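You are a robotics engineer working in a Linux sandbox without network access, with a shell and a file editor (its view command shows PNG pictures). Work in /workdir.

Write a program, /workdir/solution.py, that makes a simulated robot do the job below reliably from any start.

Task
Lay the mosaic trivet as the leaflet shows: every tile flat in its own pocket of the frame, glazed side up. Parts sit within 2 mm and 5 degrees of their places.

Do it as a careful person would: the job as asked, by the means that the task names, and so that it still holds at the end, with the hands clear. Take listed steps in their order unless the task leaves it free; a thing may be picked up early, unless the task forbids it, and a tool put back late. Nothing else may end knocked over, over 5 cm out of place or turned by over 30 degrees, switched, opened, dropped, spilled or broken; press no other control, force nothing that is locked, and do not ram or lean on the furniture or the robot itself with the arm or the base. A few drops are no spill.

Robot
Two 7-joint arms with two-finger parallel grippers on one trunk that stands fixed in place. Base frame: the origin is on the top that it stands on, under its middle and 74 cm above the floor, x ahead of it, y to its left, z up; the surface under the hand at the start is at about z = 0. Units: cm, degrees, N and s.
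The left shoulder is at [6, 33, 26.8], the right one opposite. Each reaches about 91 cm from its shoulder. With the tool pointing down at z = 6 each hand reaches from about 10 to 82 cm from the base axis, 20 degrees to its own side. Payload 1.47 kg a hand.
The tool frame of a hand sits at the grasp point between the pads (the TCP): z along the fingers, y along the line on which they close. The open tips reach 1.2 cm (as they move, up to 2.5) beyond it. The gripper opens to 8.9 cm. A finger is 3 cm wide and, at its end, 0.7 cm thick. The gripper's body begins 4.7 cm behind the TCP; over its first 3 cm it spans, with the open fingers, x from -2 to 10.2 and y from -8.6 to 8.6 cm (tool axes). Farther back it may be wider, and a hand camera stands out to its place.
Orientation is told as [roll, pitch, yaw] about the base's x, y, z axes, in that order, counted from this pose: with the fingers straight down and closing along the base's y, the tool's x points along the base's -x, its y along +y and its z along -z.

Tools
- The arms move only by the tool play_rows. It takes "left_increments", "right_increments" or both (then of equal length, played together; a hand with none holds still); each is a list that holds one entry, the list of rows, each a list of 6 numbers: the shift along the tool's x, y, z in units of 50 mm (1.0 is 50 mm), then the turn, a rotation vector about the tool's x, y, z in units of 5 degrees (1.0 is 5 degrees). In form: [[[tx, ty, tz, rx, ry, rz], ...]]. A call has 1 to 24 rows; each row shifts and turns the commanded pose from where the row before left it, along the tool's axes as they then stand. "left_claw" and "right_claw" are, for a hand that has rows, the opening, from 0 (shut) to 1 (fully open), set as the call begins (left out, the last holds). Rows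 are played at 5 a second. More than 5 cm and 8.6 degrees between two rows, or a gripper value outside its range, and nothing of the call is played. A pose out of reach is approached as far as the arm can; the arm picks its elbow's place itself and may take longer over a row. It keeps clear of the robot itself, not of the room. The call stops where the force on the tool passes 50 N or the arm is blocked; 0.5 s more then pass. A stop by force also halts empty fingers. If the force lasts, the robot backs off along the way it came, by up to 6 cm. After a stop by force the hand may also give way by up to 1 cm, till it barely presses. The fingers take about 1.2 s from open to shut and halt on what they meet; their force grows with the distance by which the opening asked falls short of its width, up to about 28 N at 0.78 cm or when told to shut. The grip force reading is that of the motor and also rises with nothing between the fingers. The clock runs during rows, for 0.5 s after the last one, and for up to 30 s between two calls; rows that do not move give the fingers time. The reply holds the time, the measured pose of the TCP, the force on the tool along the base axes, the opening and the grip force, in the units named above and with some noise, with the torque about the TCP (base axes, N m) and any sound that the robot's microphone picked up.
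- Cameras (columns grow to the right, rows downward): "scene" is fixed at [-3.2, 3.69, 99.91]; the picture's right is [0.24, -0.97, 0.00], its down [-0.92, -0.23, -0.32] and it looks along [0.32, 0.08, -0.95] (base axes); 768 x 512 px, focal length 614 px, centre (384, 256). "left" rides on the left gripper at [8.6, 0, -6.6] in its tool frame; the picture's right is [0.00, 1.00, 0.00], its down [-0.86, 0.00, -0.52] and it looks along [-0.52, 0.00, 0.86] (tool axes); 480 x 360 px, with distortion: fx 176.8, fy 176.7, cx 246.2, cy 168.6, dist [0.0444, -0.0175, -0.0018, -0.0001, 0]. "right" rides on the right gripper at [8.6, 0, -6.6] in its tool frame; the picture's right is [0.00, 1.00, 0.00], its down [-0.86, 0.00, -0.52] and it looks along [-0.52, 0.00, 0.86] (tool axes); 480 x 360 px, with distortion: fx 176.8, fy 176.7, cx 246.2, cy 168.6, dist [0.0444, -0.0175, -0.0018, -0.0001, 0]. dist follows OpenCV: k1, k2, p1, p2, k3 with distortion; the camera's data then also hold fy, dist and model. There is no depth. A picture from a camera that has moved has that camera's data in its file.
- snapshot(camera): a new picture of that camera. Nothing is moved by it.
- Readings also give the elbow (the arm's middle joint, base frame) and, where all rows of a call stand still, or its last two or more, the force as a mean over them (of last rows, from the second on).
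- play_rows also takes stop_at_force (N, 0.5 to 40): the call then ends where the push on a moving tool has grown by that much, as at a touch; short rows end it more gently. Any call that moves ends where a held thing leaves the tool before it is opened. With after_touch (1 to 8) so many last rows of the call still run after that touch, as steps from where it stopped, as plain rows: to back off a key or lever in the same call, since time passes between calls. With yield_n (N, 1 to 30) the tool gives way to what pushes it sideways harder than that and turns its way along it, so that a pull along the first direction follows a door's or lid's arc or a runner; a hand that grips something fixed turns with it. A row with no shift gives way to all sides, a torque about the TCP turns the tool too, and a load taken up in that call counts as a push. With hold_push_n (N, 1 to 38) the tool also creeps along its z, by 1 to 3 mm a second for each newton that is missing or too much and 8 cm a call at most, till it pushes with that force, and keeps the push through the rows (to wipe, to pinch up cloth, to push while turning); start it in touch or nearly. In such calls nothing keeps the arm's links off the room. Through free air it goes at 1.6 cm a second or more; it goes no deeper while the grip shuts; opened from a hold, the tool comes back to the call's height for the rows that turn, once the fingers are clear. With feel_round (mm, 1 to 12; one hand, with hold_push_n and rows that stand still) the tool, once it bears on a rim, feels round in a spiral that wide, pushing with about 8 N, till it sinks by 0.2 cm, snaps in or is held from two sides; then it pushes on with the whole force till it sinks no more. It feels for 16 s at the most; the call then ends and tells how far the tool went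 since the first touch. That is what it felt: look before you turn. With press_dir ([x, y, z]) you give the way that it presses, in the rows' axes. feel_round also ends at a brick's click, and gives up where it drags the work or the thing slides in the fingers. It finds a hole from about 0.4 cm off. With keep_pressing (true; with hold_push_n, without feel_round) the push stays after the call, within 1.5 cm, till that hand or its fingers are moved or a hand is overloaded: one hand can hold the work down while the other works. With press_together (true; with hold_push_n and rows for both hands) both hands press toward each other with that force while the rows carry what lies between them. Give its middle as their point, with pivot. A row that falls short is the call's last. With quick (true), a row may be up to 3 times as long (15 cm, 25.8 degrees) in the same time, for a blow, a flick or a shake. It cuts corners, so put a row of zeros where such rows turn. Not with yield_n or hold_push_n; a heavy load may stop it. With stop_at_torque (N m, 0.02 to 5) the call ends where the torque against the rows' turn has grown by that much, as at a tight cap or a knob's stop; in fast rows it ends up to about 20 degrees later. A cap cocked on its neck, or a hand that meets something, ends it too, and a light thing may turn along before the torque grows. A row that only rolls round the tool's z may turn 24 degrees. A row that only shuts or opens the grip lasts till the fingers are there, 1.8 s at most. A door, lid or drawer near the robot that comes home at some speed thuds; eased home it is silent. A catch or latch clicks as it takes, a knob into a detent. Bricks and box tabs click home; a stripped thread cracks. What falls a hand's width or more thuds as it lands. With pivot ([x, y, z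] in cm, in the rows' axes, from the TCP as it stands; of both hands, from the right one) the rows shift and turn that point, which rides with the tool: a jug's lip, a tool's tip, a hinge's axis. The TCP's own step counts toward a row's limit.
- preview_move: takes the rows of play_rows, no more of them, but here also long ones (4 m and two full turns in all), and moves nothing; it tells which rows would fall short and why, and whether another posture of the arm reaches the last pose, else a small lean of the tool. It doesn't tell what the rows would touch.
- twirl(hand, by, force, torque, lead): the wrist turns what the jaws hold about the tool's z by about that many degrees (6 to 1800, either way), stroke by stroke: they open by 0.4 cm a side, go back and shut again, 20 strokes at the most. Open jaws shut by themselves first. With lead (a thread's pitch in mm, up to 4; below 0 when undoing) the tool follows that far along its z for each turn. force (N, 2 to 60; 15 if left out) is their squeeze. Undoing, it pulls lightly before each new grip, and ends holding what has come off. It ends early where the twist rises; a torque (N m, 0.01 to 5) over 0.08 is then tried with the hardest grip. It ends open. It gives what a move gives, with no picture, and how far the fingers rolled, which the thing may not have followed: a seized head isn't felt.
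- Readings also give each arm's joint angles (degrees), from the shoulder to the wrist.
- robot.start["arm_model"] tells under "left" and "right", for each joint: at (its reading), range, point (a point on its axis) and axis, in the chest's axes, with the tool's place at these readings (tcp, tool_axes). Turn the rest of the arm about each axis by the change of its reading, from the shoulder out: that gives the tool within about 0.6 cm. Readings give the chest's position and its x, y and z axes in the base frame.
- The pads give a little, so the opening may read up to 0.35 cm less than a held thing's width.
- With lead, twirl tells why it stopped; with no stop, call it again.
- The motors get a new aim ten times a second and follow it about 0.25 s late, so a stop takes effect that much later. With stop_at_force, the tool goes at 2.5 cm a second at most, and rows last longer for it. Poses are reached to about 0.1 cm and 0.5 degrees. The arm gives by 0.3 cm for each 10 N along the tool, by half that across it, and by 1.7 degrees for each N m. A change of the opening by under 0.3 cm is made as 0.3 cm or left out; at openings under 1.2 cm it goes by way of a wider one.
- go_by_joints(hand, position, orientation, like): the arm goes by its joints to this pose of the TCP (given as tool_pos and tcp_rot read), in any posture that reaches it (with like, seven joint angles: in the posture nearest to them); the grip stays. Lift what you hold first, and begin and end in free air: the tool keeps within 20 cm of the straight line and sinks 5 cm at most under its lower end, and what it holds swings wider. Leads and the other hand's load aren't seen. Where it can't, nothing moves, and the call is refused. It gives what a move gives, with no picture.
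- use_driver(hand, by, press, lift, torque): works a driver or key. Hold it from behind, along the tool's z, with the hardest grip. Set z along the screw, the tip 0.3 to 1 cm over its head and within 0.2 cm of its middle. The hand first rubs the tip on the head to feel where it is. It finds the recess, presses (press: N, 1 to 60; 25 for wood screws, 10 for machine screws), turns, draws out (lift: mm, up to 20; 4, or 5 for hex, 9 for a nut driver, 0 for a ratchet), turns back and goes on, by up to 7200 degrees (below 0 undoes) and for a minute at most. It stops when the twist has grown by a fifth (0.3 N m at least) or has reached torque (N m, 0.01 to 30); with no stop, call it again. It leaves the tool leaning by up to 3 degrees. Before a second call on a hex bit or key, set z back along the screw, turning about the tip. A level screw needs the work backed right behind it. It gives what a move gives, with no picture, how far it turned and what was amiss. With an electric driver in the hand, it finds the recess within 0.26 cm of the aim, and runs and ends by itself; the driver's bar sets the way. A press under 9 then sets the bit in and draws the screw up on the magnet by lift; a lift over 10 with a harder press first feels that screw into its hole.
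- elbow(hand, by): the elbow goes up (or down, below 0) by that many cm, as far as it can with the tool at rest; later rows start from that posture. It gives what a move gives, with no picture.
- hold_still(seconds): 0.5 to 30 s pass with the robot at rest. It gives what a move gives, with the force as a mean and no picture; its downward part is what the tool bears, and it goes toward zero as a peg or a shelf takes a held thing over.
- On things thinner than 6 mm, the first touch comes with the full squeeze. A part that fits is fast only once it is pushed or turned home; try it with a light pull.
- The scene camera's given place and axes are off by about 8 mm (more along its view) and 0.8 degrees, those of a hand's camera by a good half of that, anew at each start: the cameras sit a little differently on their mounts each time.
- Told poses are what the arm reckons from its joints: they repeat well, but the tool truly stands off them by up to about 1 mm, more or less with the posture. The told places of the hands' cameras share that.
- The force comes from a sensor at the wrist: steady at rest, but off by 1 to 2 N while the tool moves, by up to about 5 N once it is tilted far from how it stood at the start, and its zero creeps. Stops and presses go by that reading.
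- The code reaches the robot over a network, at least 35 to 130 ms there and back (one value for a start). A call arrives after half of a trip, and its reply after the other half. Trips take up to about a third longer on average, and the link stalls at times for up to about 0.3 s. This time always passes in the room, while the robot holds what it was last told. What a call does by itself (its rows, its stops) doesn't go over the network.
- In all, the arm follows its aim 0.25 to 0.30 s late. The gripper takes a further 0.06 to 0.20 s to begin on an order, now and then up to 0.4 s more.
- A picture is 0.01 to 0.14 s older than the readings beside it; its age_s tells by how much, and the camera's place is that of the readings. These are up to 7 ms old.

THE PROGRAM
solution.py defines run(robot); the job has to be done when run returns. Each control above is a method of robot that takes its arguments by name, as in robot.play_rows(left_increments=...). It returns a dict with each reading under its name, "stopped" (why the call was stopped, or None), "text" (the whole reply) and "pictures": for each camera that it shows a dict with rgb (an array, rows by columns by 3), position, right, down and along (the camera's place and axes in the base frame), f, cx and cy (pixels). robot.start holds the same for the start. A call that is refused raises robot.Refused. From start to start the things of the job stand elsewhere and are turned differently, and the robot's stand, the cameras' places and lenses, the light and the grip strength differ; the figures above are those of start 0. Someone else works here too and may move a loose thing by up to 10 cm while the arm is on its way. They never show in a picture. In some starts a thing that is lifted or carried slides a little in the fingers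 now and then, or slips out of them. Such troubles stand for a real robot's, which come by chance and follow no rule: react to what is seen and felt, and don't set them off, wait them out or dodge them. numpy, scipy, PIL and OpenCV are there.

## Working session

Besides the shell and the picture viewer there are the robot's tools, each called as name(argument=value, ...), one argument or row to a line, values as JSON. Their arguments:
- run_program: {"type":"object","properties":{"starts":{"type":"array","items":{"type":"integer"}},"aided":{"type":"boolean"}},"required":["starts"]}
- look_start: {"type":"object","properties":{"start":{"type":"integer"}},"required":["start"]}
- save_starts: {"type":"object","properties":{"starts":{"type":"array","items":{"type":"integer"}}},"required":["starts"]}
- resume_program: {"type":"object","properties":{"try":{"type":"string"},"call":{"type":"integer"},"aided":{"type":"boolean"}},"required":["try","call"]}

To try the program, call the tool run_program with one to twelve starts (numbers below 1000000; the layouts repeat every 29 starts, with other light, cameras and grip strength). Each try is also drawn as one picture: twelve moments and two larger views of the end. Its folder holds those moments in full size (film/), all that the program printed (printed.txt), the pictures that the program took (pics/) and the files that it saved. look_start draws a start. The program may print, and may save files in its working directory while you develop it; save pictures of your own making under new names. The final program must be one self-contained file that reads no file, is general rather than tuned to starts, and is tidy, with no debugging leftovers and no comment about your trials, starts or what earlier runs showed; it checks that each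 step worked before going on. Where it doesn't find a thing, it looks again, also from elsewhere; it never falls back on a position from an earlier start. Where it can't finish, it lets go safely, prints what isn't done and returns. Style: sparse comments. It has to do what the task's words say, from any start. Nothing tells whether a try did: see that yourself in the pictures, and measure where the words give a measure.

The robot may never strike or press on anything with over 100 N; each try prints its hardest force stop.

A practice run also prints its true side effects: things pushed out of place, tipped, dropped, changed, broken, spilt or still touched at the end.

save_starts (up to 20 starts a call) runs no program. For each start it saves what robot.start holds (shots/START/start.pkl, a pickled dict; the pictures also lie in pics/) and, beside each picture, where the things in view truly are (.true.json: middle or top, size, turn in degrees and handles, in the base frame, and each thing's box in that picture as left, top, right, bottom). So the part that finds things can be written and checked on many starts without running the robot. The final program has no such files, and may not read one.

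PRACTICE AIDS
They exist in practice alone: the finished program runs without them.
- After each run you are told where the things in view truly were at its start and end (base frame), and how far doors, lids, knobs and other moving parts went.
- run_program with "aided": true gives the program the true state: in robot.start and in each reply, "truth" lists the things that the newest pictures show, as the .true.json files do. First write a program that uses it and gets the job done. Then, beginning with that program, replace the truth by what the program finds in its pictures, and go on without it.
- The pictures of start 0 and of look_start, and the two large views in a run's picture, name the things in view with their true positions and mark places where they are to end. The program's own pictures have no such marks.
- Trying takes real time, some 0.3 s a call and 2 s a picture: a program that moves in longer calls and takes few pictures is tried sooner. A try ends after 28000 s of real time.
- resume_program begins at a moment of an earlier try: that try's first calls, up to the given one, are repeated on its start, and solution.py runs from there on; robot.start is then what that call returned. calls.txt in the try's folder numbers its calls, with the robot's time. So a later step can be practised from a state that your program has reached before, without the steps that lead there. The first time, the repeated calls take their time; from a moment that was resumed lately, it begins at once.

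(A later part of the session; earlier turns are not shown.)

```bash
cd /workdir && cat dev/p2.py && cat dev/p3.py
```

```text
# ---------------------------------------------------------------- tiles

@dataclass(eq=False)
class Tile:
    """Its pose lies in the middle of its top, with x along the longer side."""
    cells: tuple
    pose: np.ndarray
    shade: str = ''


def border_of(cells, count, share):
    """Points along the middle share of each edge of a tile's top, and their outward directions."""
    outward = np.repeat(SIDES, count, 0)
    along = np.cross([0, 0, 1], outward) * np.tile(np.linspace(-share, share, count), 4)[:, None]
    return (outward + along) * [*half_of(cells), 0], outward


def shade_of(view, cells, T):
    """Judge a tile's brightness against the ground round it, which shares its shadows."""
    border, outward = border_of(cells, 5, 1)
    ground = np.percentile(view.colours(apply(T, border + outward - [0, 0, THICK])).max(1), 65)
    tone = np.median(view.colours(face_of(cells, T)).mean(1)) / np.sqrt(255 * ground + 1)
    shade_of.tone = tone
    return SHADES[np.digitize(tone, (0.5, 1.01))]


def corners_of(cells, T, margin=0.0):
    x, y = half_of(cells) + margin
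    return apply(T, grid((-x, x), (-y, y), (0, -THICK)))


def spot_tiles(view, plane, reach):
    """Plain, colourless rectangles of a tile's size on a level plane, the clearest first."""
    step, found = 0.13, []
    xs = span(reach + 3, step)
    points = grid(xs, xs).reshape(len(xs), len(xs), 3)
    tone = np.log(cv2.GaussianBlur(view.rgb, (0, 0), 0.6) + 12)
    for yaw in range(0, 90, 6):
        uv = view.pixels(apply(plane @ pose(yaw=yaw), points))
        flat, seen = sample(tone, uv), sample(view.seen, uv)
        slopes = np.gradient(flat, step, axis=(0, 1))
        for cells in ((1, 1), (2, 1), (1, 2), (2, 2)):
            n = (half_of(cells) / step).round().astype(int)
            sides, rough = [], 0
            for axis, slope in enumerate(slopes):
                strip = cv2.blur(slope, ((7, 1), (1, 7))[axis])
                strip = np.sqrt(cv2.transform(strip * strip, np.ones((1, 3))))
                rough = np.maximum(rough, cv2.dilate(strip, np.ones(2 * n - 9)))
                strip = cv2.dilate(strip, np.ones(((3, 1), (1, 3))[axis]))
                strip = cv2.erode(strip, np.ones(((1, 2 * n[1] - 9), (2 * n[0] - 9, 1))[axis]))
                sides += [np.roll(strip, shift, axis) for shift in (-n[axis], n[axis])]
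            score = np.prod(sides, 0) ** 0.125 * np.min(sides, 0) ** 0.5 / (rough + 0.35)
            score *= cv2.erode(seen, np.ones(2 * n + 1), borderValue=0)
            for i, j in np.argwhere((score > 0.8) & (score == cv2.dilate(score, np.ones((9, 9))))):
                colour = np.exp(flat[i - 4:i + 5, j - 4:j + 5].mean((0, 1)))
                if np.hypot(xs[i], xs[j]) < reach and colour.max() < 1.35 * colour.min():
                    T = plane @ pose(yaw=yaw) @ pose(xs[i], xs[j], 0, 90 * (cells == (1, 2)))
                    found.append((score[i, j], Tile((max(cells), min(cells)), T)))
    tiles = []
    for score, tile in sorted(found, key=lambda item: -item[0]):
        if all(apart(tile.pose, t.pose) > 0.8 * (half_of(t.cells) + half_of(tile.cells))[1] for t in tiles):
            tile.shade = shade_of(view, tile.cells, tile.pose)
            tiles.append(tile)
            tile.score, tile.tone = score, shade_of.tone
    return tiles


def tile_edges(view, cells, T, reach):
    """The edges of the top, and the lower edges of those sides that show as a clear band."""
    top, outward = border_of(cells, 12, 0.72)
    along = np.cross([0, 0, 1], outward)
    ray = between(T, view.camera)[:3, 3] - top
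    band = view.picture['f'] * THICK * (ray * outward).sum(1) / (ray * ray).sum(1)
    use = np.r_[(band < 0.5) | (band > 2.5), band > 2.5]
    points = np.r_[top, top - [0, 0, THICK]][use]
    own = view.colours(apply(T, np.r_[top - 0.5 * outward, top - [0, 0, 0.55]][use]))[:, None]
    along, outward = (np.r_[d, d][use] @ T[:3, :3].T for d in (along, outward))
    uv, normal, s, colour, slope = view.across(apply(T, points), along, outward, reach)
    # Unlike a shadow's edge, a tile's edge changes the hue and borders on the tile's own colour.
    slope = slope - 0.55 * slope.mean(2, keepdims=True)
    stray = np.linalg.norm(colour[:, 1:-23] - own, axis=2) / (6 + 0.15 * np.linalg.norm(own, axis=2))
    return Edges.at_peaks(view, points, uv, normal, s, np.linalg.norm(slope, axis=2), 1.2, 1 / (1 + stray ** 4))


def fit_tile(views, cells, guess, spread, reaches=(7, 3, 1.5)):
    """A tile's pose near a guess, and the share of its edges that the pictures bear out."""
    x = np.zeros(7)
    for reach in reaches:
        edges = [tile_edges(view, cells, guess @ twist(x[:6]), reach) for view in views]

        def misses(d):
            return np.concatenate([e.misses(guess @ twist(d[:6])) for e in edges]) + d[6]

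        x = solve(misses, [*spread, 0.1], x, reach / 5)
    return guess @ twist(x[:6]), np.sum(abs(misses(x)) < 1) / (48 * len(views))


def spot_stray(views, cells, near, reach, relief):
    """The likeliest pose of a tile that rests on the known things at any slant, and its score."""
    random, count = np.random.default_rng(0), 400000
    xs = span(reach + 4, 0.1)
    ground = relief(grid(xs, xs) + [*near, 0]).reshape(len(xs), -1).T.astype(np.float32)
    border, outward = border_of(cells, 3, 0.65)
    sole = grid(span(0.9, 0.45), span(0.9, 0.45), (-1,)) * [*half_of(cells), THICK]

    def placed(guesses):
        turns = Rotation.from_rotvec(guesses[:, 3:] * [1, 1, 0], degrees=True)
        turns = (turns * Rotation.from_rotvec(guesses[:, 3:] * [0, 0, 1], degrees=True)).inv().as_matrix()
        feet = sole @ turns
        below = sample(ground, (feet[..., :2] + guesses[:, None, :2] - xs[0]) * 10)
        return turns, guesses[:, :3] + [*near, 0] + np.outer((below - feet[..., 2]).max(1), [0, 0, 1])

    def rate(guesses, margin):
        turns, middles = placed(guesses)
        points = np.r_[border - margin * outward, border + margin * outward, border[::3] / 3] @ turns + middles[:, None]
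        tones = np.array([np.sqrt(view.colours(points) + 4) for view in views])
        own = np.delete(tones, slice(12, 24), 2)
        mean = own.mean(2, keepdims=True)
        contrast = np.linalg.norm(tones[:, :, 12:24] - tones[:, :, :12], axis=3)
        rough = np.linalg.norm(own - mean, axis=3)
        tint = np.maximum(np.ptp(mean, axis=3) / mean.max(3) - 0.1, 0)
        return ((contrast / (contrast + 1)).mean((0, 2)) - (rough / (rough + 2)).mean((0, 2)) - 4 * tint.mean((0, 2))
                - 0.5 * guesses[:, 2] ** 2)

    guesses = random.uniform(-1, 1, (count, 6)) * [reach, reach, 0, 1, 1, 90]
    guesses[:, 3:5] *= random.choice([0, 15, 30, 60], (count, 1))
    scores = np.concatenate([rate(part, 0.45) for part in np.split(guesses, 200)])
    for keep, margin in ((400, 0.35), (150, 0.25), (50, 0.2), (20, 0.15), (10, 0.15), (5, 0.15)):
        broods = guesses[np.argsort(-scores)[:keep], None] + margin * (
            random.normal(size=(keep, 150, 6)) * np.linspace(0, 1, 150)[:, None] * [1, 1, 1, 25, 25, 25])
        rates = np.array([rate(brood, margin) for brood in broods])
        guesses, scores = broods[np.arange(keep), rates.argmax(1)], rates.max(1)
    (turn,), (middle,) = placed(guesses[[scores.argmax()]])
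    T = pose(*middle)
    T[:3, :3] = turn.T
    return T, scores.max()


def spot_trays(view, plane):
    """Large blue or green squares: (pose of the rim's top, half size)."""
    step = 0.3
    xs, ys = span(30, step), span(60, step)
    uv = view.pixels(apply(plane, grid(xs, ys).reshape(len(xs), len(ys), 3)))
    red, green, blue = cv2.split(sample(view.rgb * view.seen[..., None], uv) + 5)
    mask = (blue > 1.6 * red) | (green > 0.6 * (red + blue))
    trays = []
    for outline in cv2.findContours(ndimage.binary_opening(mask).T.astype(np.uint8), cv2.RETR_EXTERNAL, 1)[0]:
        (i, j), size, yaw = cv2.minAreaRect(outline)
        if cv2.contourArea(outline) * step ** 2 > 400 and np.ptp(size) * step < 0.8:
            trays.append((plane @ pose(xs[0] + i * step, ys[0] + j * step, 0, yaw), np.mean(size) * step / 2))
    return trays


# ---------------------------------------------------------------- arms
# A hand's pose lies at the TCP, with z up the fingers and x away from its camera.

BEAR = 0.1


class Arm:
    """With its wrist flipped over, an arm works close to its own base; otherwise it reaches far."""

    def __init__(self, robot, side):
        self.robot, self.side = robot, side
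        model = robot.start['arm_model'][side]
        self.base = np.array(model['point'][0][:2])
        self.sense = round(model['axis'][0][2])
        self.calibrated = self.parked = self.stuck = False
        self.rise = self.held_width = 0.0
        self.flipped = None
        self.read(robot.start)
        self.aim = self.hand
        picture = robot.start['pictures'][side]
        camera = pose(*picture['position'])
        camera[:3, :3] = np.array([picture[axis] for axis in ('right', 'down', 'along')]).T
        self.mount = between(self.hand, camera)

    def read(self, reply):
        self.hand = pose(*reply[self.side + '_tool_pos'])
        self.hand[:3, :3] = Rotation.from_euler('xyz', reply[self.side + '_tcp_rot'], degrees=True).as_matrix()
        self.opening = reply[self.side + '_opening']
        self.push = reply[self.side + '_wrist_force'][2]
        self.elbow = np.array(reply[self.side + '_elbow'])
        self.joints = reply[self.side + '_joint angles']
        self.touched = 'a touch in row' in reply['text']
        return reply

    def polar(self, T):
        d = T[:2, 3] - self.base
        return np.hypot(*d), np.degrees(np.arctan2(d[1], d[0]))

    def wrist_turn(self, T, flipped):
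        return wrap(yaw_of(T) - self.polar(T)[1] - (0 if flipped else 180))

    @staticmethod
    def range_at(z, flipped):
        near, far = (16.3, 54) if flipped else (22.5, 71.5)
        return np.interp(z, (12, 17), (near, 25.5)), far - 0.45 * max(0, z - 7)

    def reaches(self, T, flipped):
        near, far = self.range_at(T[2, 3], flipped)
        return near < self.polar(T)[0] < far and abs(self.wrist_turn(T, flipped)) < 150

    def cramped(self):
        """Whether the posture has drifted so far that a joint may soon be at its end."""
        low, high = (-30, 135) if self.flipped else (-105, 105)
        return self.stuck or not low < self.joints[2] < high

    def way(self, start, goal, step):
        """Poses from start to goal that go round the arm's base and keep the wrist within its range."""
        ends = np.array([[*T[:3, 3], self.wrist_turn(T, self.flipped),
                          min(8, self.polar(T)[0] - self.range_at(T[2, 3], self.flipped)[0]),
                          *untwist(between(level(T, T[2, 3]), T))] for T in (start, goal)])

        def at(t):
            x, y, z, turn, spare, *lean = [1 - t, t] @ ends
            radius, bearing = self.polar(pose(x, y))
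            radius = max(radius, self.range_at(z, self.flipped)[0] + spare)
            return pose(*self.base, z, bearing) @ pose(radius, 0, 0, turn + 180 * (not self.flipped)) @ twist(lean)

        pace = np.array([untwist(between(at(t), at(t + 0.01))) * 100 for t in np.linspace(0, 0.99, 12)])
        count = int((np.linalg.norm(pace.reshape(-1, 2, 3), axis=2) / [step, 7.5]).max()) + 1
        return [at((k + 1) / count) for k in range(count)]

    def play(self, path, opening=None, **options):
        """Play poses as rows."""
        self.parked = False
        if opening is not None:
            options[self.side + '_claw'] = float(opening / FULL_OPEN)
        for first in range(0, len(path), 24):
            part = [self.aim] + path[first:first + 24]
            rows = [(untwist(DOWN @ between(a, b) @ DOWN) / 5).round(6).tolist() for a, b in zip(part, part[1:])]
            reply = self.read(self.robot.play_rows(**{self.side + '_increments': [rows]}, **options))
            self.aim = self.hand if reply['stopped'] else part[-1]
            if self.held_width and (self.opening < self.held_width - 0.8 or 'left the tool' in reply['text']):
                self.held_width = 0.0
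                raise Slip('the tile slipped out of the fingers')
            if reply['stopped']:
                raise Stopped(reply['stopped'])

    def move(self, *goals, opening=None, step=4.0, rest=1, **options):
        """Go through free air. The commanded pose is never told, so the readings keep it in step."""
        path = [self.aim]
        for goal in goals:
            path += self.way(path[-1], goal, step)
        self.play(path[1:] + path[-1:] * rest, opening, **options)
        miss = untwist(between(self.aim, self.hand))
        worst = max(np.linalg.norm(miss[:3]), np.linalg.norm(miss[3:]) / 4)
        self.aim = self.aim @ twist(miss * (1 if worst > 0.3 else 0.6))
        if worst > 0.8:
            self.stuck = True
            raise FellShort(f'the {self.side} arm fell short')

    def grip(self, opening):
        self.play([self.aim] * 5, opening)

    def lift(self, z, **options):
        self.move(level(self.aim, max(z, self.aim[2, 3])), step=1.5, **options)

    def touch(self, goal, force=1.5):
        """Creep toward a pose and bear lightly on whatever is met; returns whether something was."""
        start, push = self.aim, self.push
        way = between(start, goal)[:3, 3]
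        length = np.linalg.norm(way)
        steps = np.r_[np.linspace(0, length - BEAR, int(min(22, length / 0.06 + 2)))[1:], length, length]
        with suppress(Stopped):
            self.play([start @ pose(*unit(way) * s) for s in steps], stop_at_force=force, after_touch=2)
            if not self.touched and self.push < push + force:
                return False
        self.aim = start @ pose(*unit(way) * (between(start, self.hand)[:3, 3] @ unit(way) + BEAR))
        return True

    def tips(self):
        return self.hand[2, 3] - tip_reach(self.opening)

    def look(self):
        view = View(self.robot.snapshot(camera=self.side)['pictures'][self.side], self.hand, self.mount, self.opening)
        gap, tip = self.opening / 2, -tip_reach(self.opening)
        margin = 0.15 if self.calibrated else 0.7
        outline = [(gap - margin, tip - margin), (gap + 0.9 + margin, tip - margin), (gap - margin, 6),
                   (gap + 2.6 + margin, tip + 4.5), (gap + 4 + margin, 6)]
        for side in (-1, 1):
            view.hide(apply(self.hand, [(x, side * y, z) for x in (-1.6, 1.6) for y, z in outline]))
        view.hide(apply(self.hand, grid((-2.5, 2), span(9, 1), (3.8, 6))))
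        return view

    def park(self, flipped=None):
        """Wait off to the side, where there is room to change the posture."""
        heading = -50 * self.sense
        out = pose(*self.base, 30, heading) @ pose(42)
        if not self.parked:
            bearing = self.polar(self.aim)[1]
            slant = {None: yaw_of(self.aim) - bearing, True: 0, False: heading}[self.flipped]
            arc = [pose(*self.base, 30, b) @ pose(42, 0, 0, slant) for b in np.linspace(bearing, heading, 4)]
            with suppress(FellShort):
                self.move(level(self.aim, max(self.aim[2, 3], 12)), *arc)
        if flipped is not None:
            like = [-50, 10, 0, 100, 170, -70, 0] if flipped else [-50, -15, 0, 125, 0, 70, -130]
            self.read(self.robot.go_by_joints(hand=self.side, position=out[:3, 3].tolist(), like=like,
                                              orientation=[0, 0, heading if flipped else 2 * heading]))
            self.aim, self.flipped, self.stuck = self.hand, flipped, False
        self.parked = True

    def raise_elbow(self):
        sideways = between(pose(*self.base, 0, self.polar(self.hand)[1]), pose(*self.elbow))[1, 3]
        if abs(sideways) > 14:
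            self.read(self.robot.elbow(hand=self.side, by=10))
            self.aim = self.hand
```

```bash
cd /workdir && sed -n 1,300p dev/p4.py
```

```text
# ---------------------------------------------------------------- the job

FLAT = [1, 1, 0.001, 0.001, 0.001, 10]
FEELER = 1.3
GRIP_DEPTH = 0.72
HAND_OUTLINE = np.r_[grid((-1.5, 1.5), (-3.6, 3.6), (-2.5,)), grid((-2, 2), (-8.6, 8.6), (4.7,)),
                     grid((-10.2,), (-2.5, 2.5), (4.7,)), grid((-4.5, 4.5), (-7, 7), (7.7,))]
CALIBRATION_STANDS = [(82, (-1, 0)), (-8, (-4, 5)), (-8, (3, -5)), (-50, (-1, 0)), (-100, (-1, 0))]
PATIENCE = 14


def over(T, z, opening=FEELER):
    """The level hand's pose with its fingertips at height z above a place."""
    return level(T, z + tip_reach(opening))


def facing(T, z, ahead=0.0, heading=0.0, step=30):
    """Hand poses all round a place, those nearest to a heading first."""
    return [pose(*T[:2, 3], z, heading + turn) @ pose(ahead) for turn in sorted(range(-180, 180, step), key=abs)]


def tile_stand(H, ahead):
    return level(H, TRAVEL) @ pose(yaw=8) @ pose(ahead)


def finger_prints(H, width):
    """The ground that the fingertips need on their way down to grip this width."""
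    ys = width / 2 + np.linspace(0.1, 1.4, 5)
    return apply(H, grid(np.linspace(-1.7, 1.7, 9), np.r_[ys, -ys]))


def extent(cells, turn):
    """A tile's length and width as a hand turned by a multiple of 90 degrees meets them."""
    return 2 * np.roll(half_of(cells), turn // 90)


@dataclass
class Plan:
    """Who takes which tile where; the turns are the hand's, against the tile and against the pocket."""
    arm: Arm
    flipped: bool
    tile: Tile
    pocket: Pocket
    take_turn: int
    lay_turn: int
    ahead: float


class Job:
    def __init__(self, robot):
        self.robot = robot
        self.arms = [Arm(robot, 'left'), Arm(robot, 'right')]
        self.frame = self.leaflet = None
        self.pockets, self.trays, self.tiles, self.tried = [], [], [], []
        # The one tile that has left its known place and is not yet laid.
        self.stray = None
        self.mishaps = []
        self.headings = cycle((0, 45, -45, 20, -70))
        self.setbacks = self.searches = 0

    def open_pockets(self):
        return [p for p in self.pockets if not p.filled]

    def partner(self, arm):
        return self.arms[arm is self.arms[0]]

    # ---- where the hands can go

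    def relief(self, points, without=None):
        """The height of what is known to lie at these points."""
        blocks = [(T @ pose(z=dz), half - inset) for T, half in self.trays
                  for dz, inset in ((0, -0.2), (TRAY_FLOOR - TRAY_RIM, 0.7))]
        blocks += [(self.frame, OUTER), (self.frame @ pose(OUTER), 3),
                   (self.frame @ pose(z=RIB_HEIGHT - POCKET_DEPTH), INNER - 0.1)]
        blocks += [(self.frame @ p.pose @ pose(z=0 if p.filled else -THICK), half_of(p.cells)) for p in self.pockets]
        blocks += [(t.pose, half_of(t.cells)) for t in self.tiles if t is not without]
        height = np.zeros(len(points))
        for T, half in blocks:
            height[inside(points, T, half)] = T[2, 3]
        return height

    def allows(self, arm, flipped, *poses):
        """Whether the arm reaches these poses, clear of the leaflet and of both arms' bases."""
        for T in poses:
            if not arm.reaches(T, flipped):
                return False
            body = apply(T, HAND_OUTLINE)
            own, other = (np.linalg.norm(body[:, :2] - a.base, axis=1).min() for a in (arm, self.partner(arm)))
            if own < 8.2 or other < np.interp(T[2, 3], (9, 13), (10.5, 15.5)) or self.partner(arm).polar(T)[0] < 20.5:
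                return False
            if self.leaflet is not None:
                wrist = pose(*T[:3, 3], arm.polar(T)[1]) @ pose(7.6 if flipped else 0)
                body = np.r_[body, apply(wrist, grid((0, 5), (-7, 7), (21,)))]
                up, right, out = apply(np.linalg.inv(self.leaflet @ CARD_FACE), body).T
                if np.max([out, abs(right) - CARD_WIDTH / 2, up - CARD_HEIGHT], 0).min() < 1.2:
                    return False
        return True

    def has_room(self, tile, T, turn):
        """Whether the fingers would get down beside the tile if it lay at T."""
        prints = finger_prints(T @ pose(yaw=turn), extent(tile.cells, turn)[1])
        return self.relief(prints, tile).max() < T[2, 3] - 0.45

    def tries(self, H, within):
        return sum(apart(T, H) < within and abs(wrap(yaw_of(T) - yaw_of(H), 180)) < 30 for T in self.tried)

    def effort(self, arm, flipped):
        near = arm.polar(pose(33, 14) if self.frame is None else self.frame)[0] < 42
        return 2 * (arm is not self.arm) + 4 * (flipped != arm.flipped) + 2 * (flipped != near)

    def engage(self, arm, flipped):
        self.partner(arm).park()
        if arm.flipped != flipped or arm.cramped():
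            print('posture', arm.side, flipped, arm.joints)
            arm.park(flipped)
        self.arm = arm

    def travel(self, goal, opening=None):
        """Go to a pose, passing above everything on the table."""
        arm = self.arm
        up, across = (pose(z=max(0, TRAVEL - T[2, 3])) @ T for T in (arm.aim, goal))
        arm.move(up, across, opening=opening, rest=2)
        arm.raise_elbow()
        if across[2, 3] > goal[2, 3]:
            arm.move(goal, step=0.5, stop_at_force=5)

    def reach(self, choices, arms=None):
        """Engage the arm that is handiest for these poses; returns those that it may go to."""
        arms = arms or [arm for arm in self.arms if arm.calibrated] or self.arms
        allowed = {way: [H for H in choices if self.allows(*way, H)] for way in product(arms, (True, False))}
        ways = [way for way in allowed if allowed[way]]
        if not ways:
            raise OutOfReach('no arm reaches the place')
        way = min(ways, key=lambda way: self.effort(*way) - 7 * min(len(allowed[way]) / len(choices), 0.6)
                  + 3 * (way[0].polar(choices[0])[0] > 58))
        self.engage(*way)
        return allowed[way]

    def visit(self, choices, arms=None, opening=None):
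        goal = self.reach(choices, arms)[0]
        self.travel(goal, opening)
        return goal

    def feel(self, T, top):
        """The height at which the fingertips, which hover above, meet a surface."""
        if not self.arm.touch(over(T, top - 0.45)):
            raise Setback('nothing was felt where a surface was seen')
        return self.arm.tips()

    # ---- finding things

    def find_frame(self):
        places = [(36, 14), (36, -8), (36, 36), (28, 14), (44, 0), (36, -30)]
        for x, y in places if self.frame is None else [self.frame[:2, 3]] + places:
            self.visit(facing(pose(x, y), 24, -6, 8), opening=FULL_OPEN)
            view = self.arm.look()
            score, frame = spot_frame(view, x, y, 24)
            frame = fit_rim(view, frame, [1, 1, 1, 1, 1, 3]) if score > 0.35 else None
            if frame is not None:
                self.frame = level(frame, RIM_HEIGHT)
                print('found frame', untwist(frame), round(score, 2))
                self.note_trays(view, self.frame)
                return
        raise Setback('the frame is nowhere to be seen')

    def note_trays(self, view, place):
        """Keep the first sight of each tray until there is one from straight above."""
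        for tray in spot_trays(view, level(place, TRAY_RIM)):
            others = [t for t in self.trays if apart(t[0], tray[0]) > 20]
            if len(others) == len(self.trays) or apart(tray[0], place) < 11:
                self.trays = others + [tray]

    def view_frame(self, arms=None):
        self.visit(facing(self.frame, 14, 2, 8 + 25 * (self.setbacks % 3)), arms, FULL_OPEN)
        view = self.arm.look()
        self.refit_frame(view)
        return view

    def refit_frame(self, view):
        frame = fit_rim(view, pose(z=self.arm.rise) @ self.frame, [1, 1, 0.03, 0.1, 0.1, 3])
        if frame is None:
            raise Setback('the frame has moved')
        print('  frame', untwist(frame))
        self.frame = level(frame, RIM_HEIGHT)

    def calibrate(self, arm):
        """Learn how the hand's camera sits by viewing the frame from several sides and touching its rim."""
        self.visit(facing(self.frame, 15, -1, -8), [arm], 3.0)
        views = [arm.look()]
        guess = spot_frame(views[0], *self.frame[:2, 3], 14)[1]
        for turn, shift in CALIBRATION_STANDS:
            stand = level(guess, 8) @ pose(yaw=turn) @ pose(*shift)
            if self.allows(arm, arm.flipped, stand):
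                self.visit([stand], [arm])
                views.append(arm.look())
        frames = [fit_rim(view, guess, [1, 1, 1, 1, 1, 3], (22, 10, 4, 2)) for view in views]
        print('calib', len(views), [T is not None for T in frames])
        views, frames = ([item for item, T in zip(items, frames) if T is not None] for items in (views, frames))
        if len(views) < 4:
            raise Setback('the frame was not seen well enough')
        mount, frame = fit_mount(views, frames, arm.mount)
        spots = facing(frame, RIM_HEIGHT + 3.1, -(OUTER + INNER) / 2, yaw_of(frame), 90)
        arm.rise = self.feel(self.visit(spots, [arm], FEELER), RIM_HEIGHT) - RIM_HEIGHT
        arm.lift(TRAVEL)
        arm.mount, self.frame = pose(z=arm.rise) @ mount, frame
        views.append(self.view_frame([arm]))
        self.pockets = self.pockets or read_pockets(views, frame)
        arm.calibrated = True
        print('mount', untwist(arm.mount), untwist(frame), 'rise', arm.rise)
        LOG.append(('mount', arm.side, (arm.mount, self.frame)))

    def study_leaflet(self):
        middle = np.median([T[:2, 3] for T in [self.frame] + [tray for tray, _ in self.trays]], 0)
        near = pose(middle[0] + 17, self.frame[1, 3])
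        for x, y, z in ((-4, -12, 17), (-4, -3, 17), (-4, -21, 17), (-12, -12, 14), (-6, 8, 17), (3, -12, 29)):
            with suppress(Setback):
                self.visit(facing(near @ pose(x, y), z)[:3], opening=FULL_OPEN)
                self.leaflet = read_leaflet(self.arm.look(), near, self.pockets)
                return
        raise Setback('the leaflet cannot be read')

    def survey(self, place, heading):
        arms = [min((arm for arm in self.arms if arm.calibrated), key=lambda arm: arm.polar(place)[0])]
        self.visit(facing(place, 20, -3, heading)[:3] + facing(place, 21, 2.5, heading), arms, FULL_OPEN)
        view = self.arm.look()
        self.note_trays(view, place)
        tiles = spot_tiles(view, level(place, TRAY_FLOOR + THICK), 20)
        print('survey', place[:2, 3], heading, [(t.cells, round(t.tone, 2), round(t.score, 1)) for t in tiles])
        for tile in tiles:
            middle = tile.pose[:3, 3]
            if not any(inside(middle, *tray) for tray in self.trays):
                tile.pose[2, 3] = THICK
            behind = inside(middle, self.leaflet @ pose(20), (20, CARD_WIDTH / 2 + 2))
            if not behind and not inside(middle, self.frame, OUTER + 0.5):
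                self.tiles = [t for t in self.tiles if apart(t.pose, tile.pose) > 2] + [tile]

    def take_stock(self):
        """Find a tile for each open pocket; if some are missing, look from other sides and farther out."""
        self.tiles, self.stray = [], None
        for x, y in [(0, 0), (0, 0)] + [(-13, 0), (13, 0), (0, 13), (0, -13)] * (self.setbacks > 3):
            heading = next(self.headings)
            trays = sorted((T for T, _ in self.trays), key=lambda T: self.arm.polar(T)[0])
            beside = [pose(y=side) @ self.frame for side in (26, -26)] * (len(trays) < 2)
            for place in trays + beside + self.mishaps[-1:]:
                with suppress(OutOfReach):
                    self.survey(pose(x, y) @ place, heading)
                missing = (Counter((p.cells, p.shade) for p in self.open_pockets())
                           - Counter((t.cells, t.shade) for t in self.tiles))
                if not missing:
                    return
        cells, shade = min(missing)
        places = [self.frame] + trays + self.mishaps[-1:]
        self.stray = Tile(cells, places[self.searches % len(places)], shade)
        self.searches += 1
        raise Setback(f'a tile is missing ({SIZES[cells]}, {shade})')

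    # ---- one tile

    def plan(self, cells):
        best = (np.inf, None)
        arms = [arm for arm in self.arms if arm.calibrated]
        for tile, take_turn in product(self.tiles, range(0, 360, 90)):
            take = over(tile.pose @ pose(yaw=take_turn), tile.pose[2, 3] - GRIP_DEPTH)
            tries = self.tries(take, 1.5)
            if tile.cells != cells or tries > 1 or not self.has_room(tile, tile.pose, take_turn):
                continue
            length, width = extent(cells, take_turn)
            for pocket, lay_turn in product(self.open_pockets(), range(0, 360, 90)):
                if (pocket.cells, pocket.shade, extent(cells, lay_turn)[1]) != (cells, tile.shade, width):
                    continue
                seat = self.frame @ pocket.pose @ pose(yaw=lay_turn)
                lay = over(seat, seat[2, 3] - GRIP_DEPTH)
                crowded = self.relief(finger_prints(lay, width - 0.5)).max()
                for arm, flipped, ahead in product(arms, (True, False), (9.5 - length / 2, 4)):
                    cost = (self.effort(arm, flipped) + 10 * tries + 1.2 * crowded + 1.5 * (ahead == 4) + 0.1 * width
                            + (abs(yaw_of(take)) + abs(yaw_of(lay))) / 180 + 3 * (abs(arm.polar(take)[1]) > 50))
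                    if cost < best[0] and self.allows(arm, flipped, take, lay, self.frame_stand(lay),
                                                      tile_stand(take, ahead)):
                        best = (cost, Plan(arm, flipped, tile, pocket, take_turn, lay_turn, ahead))
        return best[1]

    def frame_stand(self, lay):
        return pose(*self.frame[:2, 3], TRAVEL, yaw_of(lay) + 6) @ pose(1)

    def take(self, plan):
        """Look at the tile closely, feel its top and grip it; returns its pose in the hand."""
        arm, tile, turn = plan.arm, plan.tile, pose(yaw=plan.take_turn)
        width = extent(tile.cells, plan.take_turn)[1]
        self.tried.append(tile.pose @ turn)
        self.engage(arm, plan.flipped)
        self.travel(tile_stand(tile.pose @ turn, plan.ahead), FEELER)
        view = arm.look()
        near = [t for t in spot_tiles(view, pose(z=arm.rise) @ tile.pose, 1.2) if t.cells == tile.cells]
        skew = wrap(yaw_of(near[0].pose) - yaw_of(tile.pose), 180 if tile.cells == (2, 1) else 90) if near else 90
        if abs(skew) > 15:
            raise Setback('the tile is no longer where it was')
        T, share = fit_tile([view], tile.cells, pose(*near[0].pose[:3, 3], yaw_of(tile.pose) + skew), FLAT)
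        print('  look', untwist(T)[[0, 1, 5]], round(share, 2), tile.shade, round(tile.tone, 2), round(near[0].tone, 2), round(near[0].score, 1))
        self.tiles.remove(tile)
```

```bash
cd /workdir && sed -n 300,600p dev/p4.py; echo ------; cat dev/x2.py dev/x4.py dev/rec.py
```

```text
        self.tiles.remove(tile)
        self.stray = tile
        if share < 0.6:
            raise Setback('the tile is not clear to see')
        H = T @ turn
        self.travel(over(H, T[2, 3] + 0.6))
        top = self.feel(H, T[2, 3])
        if abs(top - T[2, 3]) > 0.2:
            raise Setback('the tile does not lie flat')
        arm.move(over(H, top + 0.25), rest=0)
        arm.grip(width + 0.7)
        if arm.touch(over(H, top - GRIP_DEPTH, width), 3) and arm.tips() > top - 0.45:
            raise Setback('the fingers do not get down beside the tile')
        self.close_on(width, 0.2)
        x, y, z = between(arm.hand, level(T, top))[:3, 3]
        print('  top', round(top, 2), 'held', np.r_[x, y, z + tip_reach(width)], arm.opening)
        arm.lift(TRAVEL)
        return pose(x, 0, z, -plan.take_turn)

    def close_on(self, width, within):
        self.arm.grip(0)
        if abs(self.arm.opening - width) > within:
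            raise Setback('the fingers did not close on the tile')
        self.arm.held_width = self.arm.opening

    def lay(self, plan, held):
        """Lower the tile till it sits or the fingers rest on its neighbours, and let it sink the rest."""
        arm, pocket = plan.arm, plan.pocket
        turn = pose(yaw=plan.lay_turn - plan.take_turn) @ np.linalg.inv(held)
        arm.move(self.frame_stand(self.frame @ pocket.pose @ turn), step=2.5, rest=2)
        view = arm.look()
        view.hide(corners_of(pocket.cells, arm.hand @ held, 0.3))
        self.refit_frame(view)
        home = pose(z=arm.rise) @ self.frame @ pocket.pose @ turn
        home = home @ FAULT(self)
        arm.move(level(home, TRAVEL), home @ pose(z=1.8), step=2.5)
        for again in (True, True, True, False):
            arm.touch(home @ pose(z=-0.2))
            x, y, z = between(home, arm.hand)[:3, 3]
            print('  peck', np.r_[x, y, z], arm.push)
            if z < RIB_HEIGHT - 0.1 or max(abs(x), abs(y)) < 0.05 or not again:
                break
            arm.move(home @ pose(z=z + 0.3))
        if arm.tips() - arm.rise > LAID_HEIGHT + 0.17:
            raise Setback('the tile does not go into its pocket')
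        self.stray.pose = self.frame @ pocket.pose
        self.release(LAID_HEIGHT + 0.9)
        self.bed(pocket)

    def release(self, height):
        arm = self.arm
        arm.held_width = 0.0
        arm.grip(arm.opening + 0.5)
        arm.move(over(arm.aim, height), step=0.5)

    def bed(self, pocket):
        """Feel whether the tile lies flat in its pocket; if it has caught on a rib, pinch it to the middle."""
        arm, seat = self.arm, pose(z=self.arm.rise) @ self.frame @ pocket.pose
        top = seat[2, 3]
        for turn in (0, 90, None):
            arm.grip(FEELER)
            proud = self.feel(pose(*seat[:3, 3], yaw_of(arm.aim)), top) - top
            print('  seated', round(proud, 2))
            arm.lift(TRAVEL)
            if proud < 0.12:
                pocket.filled, self.stray, self.setbacks = True, None, 0
                return
            if turn is None or proud > POCKET_DEPTH + 0.1:
                raise Setback('the tile does not lie flat in its pocket')
            print('PINCH', turn, round(proud, 2))
            width = extent(pocket.cells, turn)[1]
            stands = [over(H, top + 0.8, width) for H in facing(seat, 0, 0, wrap(yaw_of(seat) + turn, 180), 180)]
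            arm.touch(over(self.visit(stands, [arm], width + 1.3), top + 0.08, width))
            arm.grip(width - 0.1)
            self.release(top + 0.9)

    # ---- setting things right

    def put_down(self):
        """Lay the held tile on the emptiest spot of a tray, if possible where both arms reach."""
        arm = self.arm

        def merit(H):
            room = min([apart(H, t.pose) - np.hypot(*half_of(t.cells)) for t in self.tiles] + [5])
            shared = all(a.polar(H)[0] < 64 for a in self.arms)
            return room + shared - apart(H, arm.hand) / 100 - abs(yaw_of(H)) / 500

        spots = [H for tray, half in self.trays for x, y, _ in grid(span(half - 5, 1), span(half - 5, 1))
                 for H in facing(tray @ pose(x, y), TRAY_FLOOR + 2.8, step=90)]
        spot = next((H for H in sorted(spots, key=merit, reverse=True) if self.allows(arm, arm.flipped, H)), arm.aim)
        height = min(arm.aim[2, 3], TRAVEL + 1)
        if arm.stuck:
            arm.park(arm.flipped)
        self.travel(level(spot, height))
        if not arm.touch(level(spot, TRAY_FLOOR + 4)):
            arm.touch(level(spot, TRAY_FLOOR + 2.2))
        self.stray.pose = spot
        self.release(TRAVEL)

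    def let_go(self):
        arm = self.arm
        if not arm.held_width and arm.aim[2, 3] < TRAVEL - 1:
            arm.grip(min(arm.opening + 0.5, FULL_OPEN))
        with suppress(FellShort):
            arm.lift(TRAVEL if arm.held_width else TRAVEL + 2)
        if arm.held_width:
            self.put_down()

    def locate_stray(self):
        """Look from all sides at where the stray tile was last; returns whether it was found."""
        tile, views = self.stray, []
        rings = [facing(tile.pose, 12, ahead, 10 + 25 * self.setbacks, 90) for ahead in (3, 8, -2)]
        self.reach(sum(rings, []))
        arm = self.arm
        for stands in sorted(zip(*rings), key=lambda stands: arm.wrist_turn(stands[0], arm.flipped)):
            if any(self.allows(arm, arm.flipped, stand) for stand in stands):
                self.visit(stands, [arm], FULL_OPEN)
                views.append(arm.look())
        LOG.append(('stray', None, (tile.cells, tile.pose, self.frame, self.trays, [(t.cells, t.pose) for t in self.tiles], [(p.cells, p.pose, p.shade, p.filled) for p in self.pockets], len(views))))
        T, score = spot_stray(views, tile.cells, tile.pose[:2, 3], 7 if self.setbacks < 2 else 12, self.relief)
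        T, share = fit_tile(views, tile.cells, T, [1, 1, 1, 10, 10, 10], (3, 2, 1.5))
        print('STRAY', tile.cells, len(views), untwist(T)[:3], round(tilt_of(T)), round(score, 2), round(share, 2))
        if score < 0.4 or T[2, 3] < self.relief(T[None, :3, 3])[0] + THICK / 2:
            return False
        tile.pose = T
        return True

    def fetch_stray(self):
        """If the stray tile is propped up on something, get it to lie flat; returns whether that is settled."""
        tile = self.stray
        found = self.locate_stray()
        self.mishaps.append(tile.pose)
        if not found or tilt_of(tile.pose) < 8 and tile.pose[2, 3] < TRAY_FLOOR + THICK + 0.2:
            return True
        for pocket in self.open_pockets():
            seat = self.frame @ pocket.pose
            skew = wrap(yaw_of(seat) - yaw_of(tile.pose), 180 if tile.cells == (2, 1) else 90)
            if ((pocket.cells, pocket.shade) == (tile.cells, tile.shade) and self.setbacks % 2
                    and apart(seat, tile.pose) < 0.5 and abs(skew) < 8 and tile.pose[2, 3] < LAID_HEIGHT + 0.45):
                self.visit([over(H, LAID_HEIGHT + 1.1) for H in facing(seat, 0, 0, wrap(yaw_of(seat), 90), 90)],
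                           opening=FEELER)
                self.bed(pocket)
                return True
        self.free(tile)
        return False

    def free(self, tile):
        """Get a tile that cannot be laid from where it is to a better place."""
        self.stray, self.tiles = tile, [t for t in self.tiles if t is not tile]
        hemmed = not any(self.has_room(tile, tile.pose, turn) for turn in (0, 90))
        if hemmed and tilt_of(tile.pose) < 8 and self.setbacks % 4 < 3:
            self.slide(tile)
        else:
            self.relocate(tile)

    def make_way(self, cells):
        """Move one of the tiles that are due, none of which can be laid as it lies, and plan again."""
        shades = [p.shade for p in self.open_pockets() if p.cells == cells]
        due = [t for t in self.tiles if t.cells == cells and t.shade in shades]
        self.free(due[self.setbacks % len(due)])
        self.take_stock()
        plan = self.plan(cells)
        if plan is None:
            raise Setback('the fingers get no hold of the tiles that are due')
        return plan

    def slide(self, tile):
        """Slide a tile under the fingertips, by the shortest open way, to where they can get round it."""
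        T, ways = level(tile.pose, tile.pose[2, 3]), []
        outline = apply(T, border_of(tile.cells, 7, 1)[0])
        lengths = np.arange(1, 24, 0.5)
        for heading in range(0, 360, 2):
            shifts = np.outer(lengths, pose(yaw=heading)[:3, 0])
            ground = self.relief((outline + shifts[:, None]).reshape(-1, 3)).reshape(len(lengths), -1)
            rubs = np.cumsum((ground > T[2, 3] - THICK + 0.3).mean(1) ** 2)
            ways += zip(lengths + 60 * rubs, shifts)
        for _, shift in sorted(ways, key=lambda way: way[0]):
            if any(all(self.has_room(tile, pose(*(shift - back * unit(shift))) @ T, turn) for back in (0, 0.8))
                   for turn in (0, 90)):
                break
        tips = grid(span(1.8, 0.3), span(1.5, 0.3))
        stands = sorted(facing(T, T[2, 3], 0, wrap(yaw_of(T), 15), 15), key=lambda H: sum(
            (self.relief(apply(H, tips) + share * shift) > T[2, 3] - 0.15).sum() for share in (0, 0.5, 1)))
        print('SLIDE', T[:3, 3], shift)
        H = self.visit([over(H, T[2, 3] + 0.6) for H in stands[:8]], opening=0.3)
        self.feel(H, T[2, 3])
        arm = self.arm
        arm.play([arm.aim] * 3 + arm.way(arm.aim, pose(*shift) @ arm.aim, 0.4), hold_push_n=5)
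        arm.aim, tile.pose = arm.hand, pose(*shift) @ T
        with suppress(Stopped):
            arm.lift(TRAVEL)

    def relocate(self, tile):
        """Pick a tile up however it lies, where the fingers get most hold of it, and take it to a tray."""
        grasps = []
        for turn in range(0, 360, 90):
            length, width = extent(tile.cells, turn)
            for shift in span(length / 2 + 0.4, 0.2):
                T = tile.pose @ pose(yaw=turn) @ pose(shift)
                H = pose(*apply(T, (0, 0, -0.25)), yaw_of(T @ pose(yaw=90)) - 90)
                pads = np.clip([-1, 1], -length / 2 - shift, length / 2 - shift)
                edge = apply(T, grid(pads, (-width / 2, width / 2)))[:, 2].reshape(2, 2).max(0).min()
                floors = [self.relief(finger_prints(H @ pose(x), width)).max() for x in (0, -0.3, 0.3)]
                cost = (np.clip(floors - edge, -0.7, 0).mean() + 0.3 * abs(shift) / length + 0.5 * abs(T[2, 1])
                        + 0.3 * self.tries(H, 0.3) + abs(yaw_of(H)) / 2000)
                grasps.append((cost, over(H, max(floors[0] - 0.2, edge - 1.2, H[2, 3] - 0.6), width), width))
        grasps.sort(key=lambda grasp: grasp[0])
        ways = list(product([arm for arm in self.arms if arm.calibrated], (True, False)))
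        cost, H, width = next((g for g in grasps if any(self.allows(*way, g[1]) for way in ways)), grasps[0])
        print('RELOCATE', round(cost, 2), untwist(H), width)
        self.tried.append(H)
        self.reach([H])
        self.travel(over(H, corners_of(tile.cells, tile.pose)[:, 2].max() + 0.4), width + 0.9)
        self.arm.touch(H, 2)
        self.close_on(width, 0.5)
        self.arm.lift(TRAVEL + 1)
        self.put_down()

    # ---- the whole

    def inspect(self):
        """Check by eye which laid tiles are still in their pockets; returns whether their shades are right."""
        view, lights = self.view_frame(), []
        for pocket in self.pockets:
            colour = np.percentile(view.colours(face_of(pocket.cells, self.frame @ pocket.pose)), 70, axis=0) + 12
            pocket.filled = pocket.filled and colour.max() < 1.35 * colour.min()
            if pocket.filled:
                lights.append((colour.mean(), SHADES.index(pocket.shade)))
        return (np.diff([shade for _, shade in sorted(lights)]) >= 0).all()

    def work(self):
        """Go on with the job from whatever state it is in."""
        self.let_go()
        self.find_frame()
        for arm in self.arms:
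            if not arm.calibrated and (self.setbacks < 4 or not self.pockets):
                self.calibrate(arm)
            if self.leaflet is None:
                self.study_leaflet()
        if any(pocket.filled for pocket in self.pockets):
            self.inspect()
        if self.stray and self.setbacks % 5 and not self.fetch_stray() and not self.fetch_stray():
            raise Setback('a stray tile does not come to lie flat')
        self.take_stock()
        while self.open_pockets():
            cells = min(p.cells for p in self.open_pockets())
            plan = self.plan(cells) or self.make_way(cells)
            print('PLAN', plan.arm.side, plan.flipped, plan.tile.cells, plan.tile.shade, plan.tile.pose[:2, 3], plan.pocket.pose[:2, 3], plan.take_turn, plan.lay_turn, plan.ahead)
            self.lay(plan, self.take(plan))
        if not self.inspect() or self.open_pockets():
            raise Setback('the mosaic does not look like the leaflet')


def run(robot):
    job = Job(robot)
    while job.setbacks < PATIENCE:
        try:
            job.work()
            report = 'The mosaic is laid.'
            break
        except (Setback, robot.Refused) as trouble:
            print(f'Setback: {trouble}')
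            left = ', '.join(f'{SIZES[p.cells]} {p.shade}' for p in job.open_pockets()) if job.pockets else 'all'
            report = f'Not done: {trouble}. Tiles still to lay: {left or "none"}.'
            job.setbacks += 1
            if isinstance(trouble, Slip):
                job.stray.pose = job.arm.hand
    for step in [job.let_go] + [arm.park for arm in job.arms]:
        with suppress(Setback, robot.Refused):
            step()
    print(report)
------

_rng = np.random.default_rng(1)
def FAULT(job):
    return np.eye(4)

_state = {}
def FAULT(job):
    rng = _state.setdefault('rng', np.random.default_rng(int(1000 * job.robot.start['left_tool_pos'][0] + job.robot.start['pictures']['left']['rgb'].sum())))
    key = len(job.open_pockets())
    if key in _state:
        return np.eye(4)
    _state[key] = 1
    u, arm = rng.random(), job.arm
    if u < 0.3:
        for _ in range(20):
            k = rng.random()
            y = rng.choice([-1, 1]) * (11 + rng.normal() * 0.8) if k < 0.45 else rng.uniform(-9, 9) if k < 0.8 else rng.uniform(-30, 30)
            H = pose(*(job.frame @ pose(rng.uniform(-9, 9), y))[:2, 3], TRAVEL, yaw_of(arm.aim) + rng.uniform(-40, 40))
            if job.allows(arm, arm.flipped, H):
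                arm.move(H)
                arm.held_width = 0
                print('DROP', H[:2, 3].round(1))
                with suppress(Stopped):
                    arm.move(pose(*rng.normal(size=2) * 1.5) @ H, opening=arm.opening + 0.6, step=0.7)
                raise Slip('dropped on purpose')
    elif u < 0.5:
        a, r = rng.uniform(0, 6.3), rng.uniform(0.12, 0.3)
        print('OFF', round(r, 2))
        return pose(r * np.cos(a), r * np.sin(a), 0, rng.normal() * 1.5)
    return np.eye(4)


_run = run


def run(robot):
    import pickle, traceback
    log = []

    class Proxy:
        Refused = robot.Refused
        start = robot.start

        def __getattr__(self, name):
            def call(**kw):
                try:
                    r = getattr(robot, name)(**kw)
                except robot.Refused as e:
                    log.append((name, kw, str(e)))
                    raise
                log.append((name, kw, {**r, 'pictures': {c: {k: v for k, v in p.items() if k != 'rgb'} for c, p in r['pictures'].items()}}))
                return r
            return call
    import builtins
    out = open('trace.txt', 'w')

    def say(*a):
        n = '[%d]' % sum(isinstance(l[1], dict) for l in log)
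        builtins.print(n, *a, file=out, flush=True)
        if str(a[0])[:4] in ('The ', 'Not '):
            builtins.print(n, str(' '.join(map(str, a)))[:110])
    globals()['print'] = say
    globals()['LOG'] = log
    np.set_printoptions(suppress=True, linewidth=200, precision=3, legacy='1.25')
    try:
        _run(Proxy())
    finally:
        pickle.dump((robot.start, log), open('log.pkl', 'wb'))
```

```bash
cd /workdir && cat dev/bench.py dev/cases.py dev/ed.py dev/ev.sh dev/sv.py; ls dev runs; df -h . | tail -1
```

```text
import sys,time; sys.path.insert(0,'/workdir/dev')
from off import *
exec(open('/workdir/dev/p4.py').read())
cv2.setNumThreads(1)
def cases():
    return sum([pickle.load(open(f,'rb')) for f in sorted(glob.glob('/workdir/dev/cases_*.pkl'))],[])
def setup(c):
    j=Job.__new__(Job); j.frame=c['frame']; j.trays=c['trays']; j.tiles=[Tile(a,T) for a,T in c['tiles']]; j.pockets=[Pocket(*p) for p in c['pockets']]
    j.leaflet=j.frame@pose(17)
    vs=[]
    for d in c['views']:
        v=View.__new__(View); v.__dict__.update(d); v.rgb=v.rgb.astype(np.float32); v.seen=v.seen.astype(np.float32); vs.append(v)
    return j,vs
if __name__=='__main__':
    C=cases(); ims=[]
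    for c in C:
        a=c['true']
        if a and (a['tilt']>0 or abs(a['centre'][2]-0.9)>0.1) and (len(sys.argv)<2 or c['tag'].startswith(sys.argv[1])):
            j,vs=setup(c)
            im=np.hstack([crop(v,pose(*a['centre']),half=40,k=2,gamma=0.8) for v in vs[:2]])
            cv2.putText(im,c['tag']+' t%d'%a['tilt'],(2,12),0,0.45,(0,255,255)); ims.append(im)
    ims+=[ims[0]*0]*(-len(ims)%4)
    cv2.imwrite('v/a.png',np.vstack([np.hstack(ims[i:i+4]) for i in range(0,len(ims),4)]))
import sys; sys.path.insert(0,'/workdir/dev')
from off import *
exec(open('/workdir/dev/p4.py').read())
out=[]
for d in sorted(sum([glob.glob(f'/workdir/runs/{a}_*') for a in sys.argv[1:]],[])):
    run=os.path.basename(d); views,mounts,log=load(run); n=0; seen=[]
    for l in log:
        n+=isinstance(l[1],dict)
        if l[0]!='stray': continue
        cells,P,frame,trays,tiles,pockets,nv=l[2][:7]
        vs=[v for v in views if v.call<=n][-nv:]
        t=vs[-1].truth; t=t['things'] if isinstance(t,dict) else t or []
        known=[T for c,T in tiles]+[frame@p[1] for p in pockets if p[3]]
        c=[a for a in t if a['name'].startswith(SIZES[cells]) and apart(pose(*a['centre']),P)<11 and all(np.linalg.norm(T[:3,3]-[0,0,.5]-a['centre'])>0.7 for T in known)]
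        a=min(c,key=lambda a:apart(pose(*a['centre']),P),default=None)
        if (run,n)==('021_start47',120): a=dict(name='small grey tile',centre=[22.6,-1.0,0.5],tilt=180)
        key=a and tuple(a['centre'])
        if nv<2 or seen.count(key)>=2: continue
        seen.append(key)
        trays=[(T,13.25) for T,h in trays]
        for v in vs: v.truth=None; v.picture={k:x for k,x in v.picture.items() if k!='rgb'}
        out.append(dict(tag=f'{run[1:3]}/{run[9:]}:{n}',cells=cells,P=P,frame=frame,trays=trays,tiles=tiles,pockets=pockets,views=[{**v.__dict__,'rgb':v.rgb.astype(np.uint8),'seen':v.seen.astype(np.uint8)} for v in vs],true=a))
    pickle.dump([c for c in out if c['tag'].startswith(f'{run[1:3]}/{run[9:]}:')],open(f'/workdir/dev/cases_{run}.pkl','wb'))
print(len(out),[c['true'] and c['true']['tilt'] for c in out])
class F:
    def __init__(s,n): s.p=f'/workdir/dev/{n}.py'; s.t=open(s.p).read()
    def __enter__(s): return s
    def __exit__(s,e,*a):
        if e is None: open(s.p,'w').write(s.t)
    def rep(s,a,b,n=1):
        assert s.t.count(a)>=1 and (n==0 or s.t.count(a)==n),(s.t.count(a),a)
        s.t=s.t.replace(a,b)
    def cut(s,a,b,new):
        i=s.t.index(a); j=s.t.index(b,i+1) if b else len(s.t)
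        s.t=s.t[:i]+new+s.t[j:]
# ev.sh RUN [n] : capitalised events, compact
grep -E '^\[[0-9]+\] [A-Z]' /workdir/runs/$1/trace.txt | grep -v PLAN | sed -E 's/([0-9]\.[0-9])[0-9]{2}/\1/g; s/ +/ /g; s/Setback: (the )?/!/; s/ 0\. -?0\. / /; s/\[ /[/g; s/, /,/g' | grep -v 'on purpose' | cut -c1-62 | head -${2:-200} | tail -n +${3:-1} | tr '\n' ';'; echo
import sys; sys.path.insert(0,'/workdir/dev')
from off import *
rows=[]
for a in sys.argv[1:]:
    run,k,x,y=a.split(':'); k=int(k)
    views,mounts,log=load(run)
    vs=[v for v in views if v.call<=k][-3:]
    rows.append(np.hstack([crop(v,pose(float(x),float(y),1.5),half=50,k=3,gamma=0.8) for v in vs]))
cv2.imwrite('/workdir/v/a.png',np.vstack(rows))
dev:
ba.pkl
ba.py
base.py
bench.py
calls.py
cases.py
cases_018_start12.pkl
cases_018_start14.pkl
cases_018_start18.pkl
cases_018_start2.pkl
cases_018_start21.pkl
cases_018_start28.pkl
cases_018_start3.pkl
cases_018_start4.pkl
cases_020_start18.pkl
cases_020_start3.pkl
cases_020_start36.pkl
cases_020_start37.pkl
cases_020_start38.pkl
cases_020_start39.pkl
cases_020_start4.pkl
cases_020_start41.pkl
cases_021_start42.pkl
cases_021_start43.pkl
cases_021_start44.pkl
cases_021_start45.pkl
cases_021_start46.pkl
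cases_021_start47.pkl
ed.py
ev.sh
exp.py
leaf.py
mk.sh
mont.py
off.py
p1.py
p2.py
p3.py
p4.py
pecks.py
rec.py
slips.py
survey.py
sv.py
tones.py
tones2.py
tr.py
v0.py
why.py
x1.py
x2.py
x3.py
x4.py

runs:
003_start2
004_start0
005_start2
006_start0
007_start0
008_start12
008_start21
008_start27
008_start28
009_start12
009_start21
009_start27
009_start28
010_start21
010_start28
010_start32
010_start35
011_start0
012_start0
013_start0
014_start0
014_start1
014_start2
014_start3
015_start1
015_start2
015_start3
016_start1
016_start3
017_start1
017_start2
017_start3
018_start12
018_start14
018_start18
018_start2
018_start21
018_start28
018_start3
018_start4
019_start14
019_start18
019_start2
020_start18
020_start3
020_start36
020_start37
020_start38
020_start39
020_start4
020_start41
021_start42
021_start43
021_start44
021_start45
021_start46
021_start47
/dev/vda        252G  3.2G   78G   4% /
```

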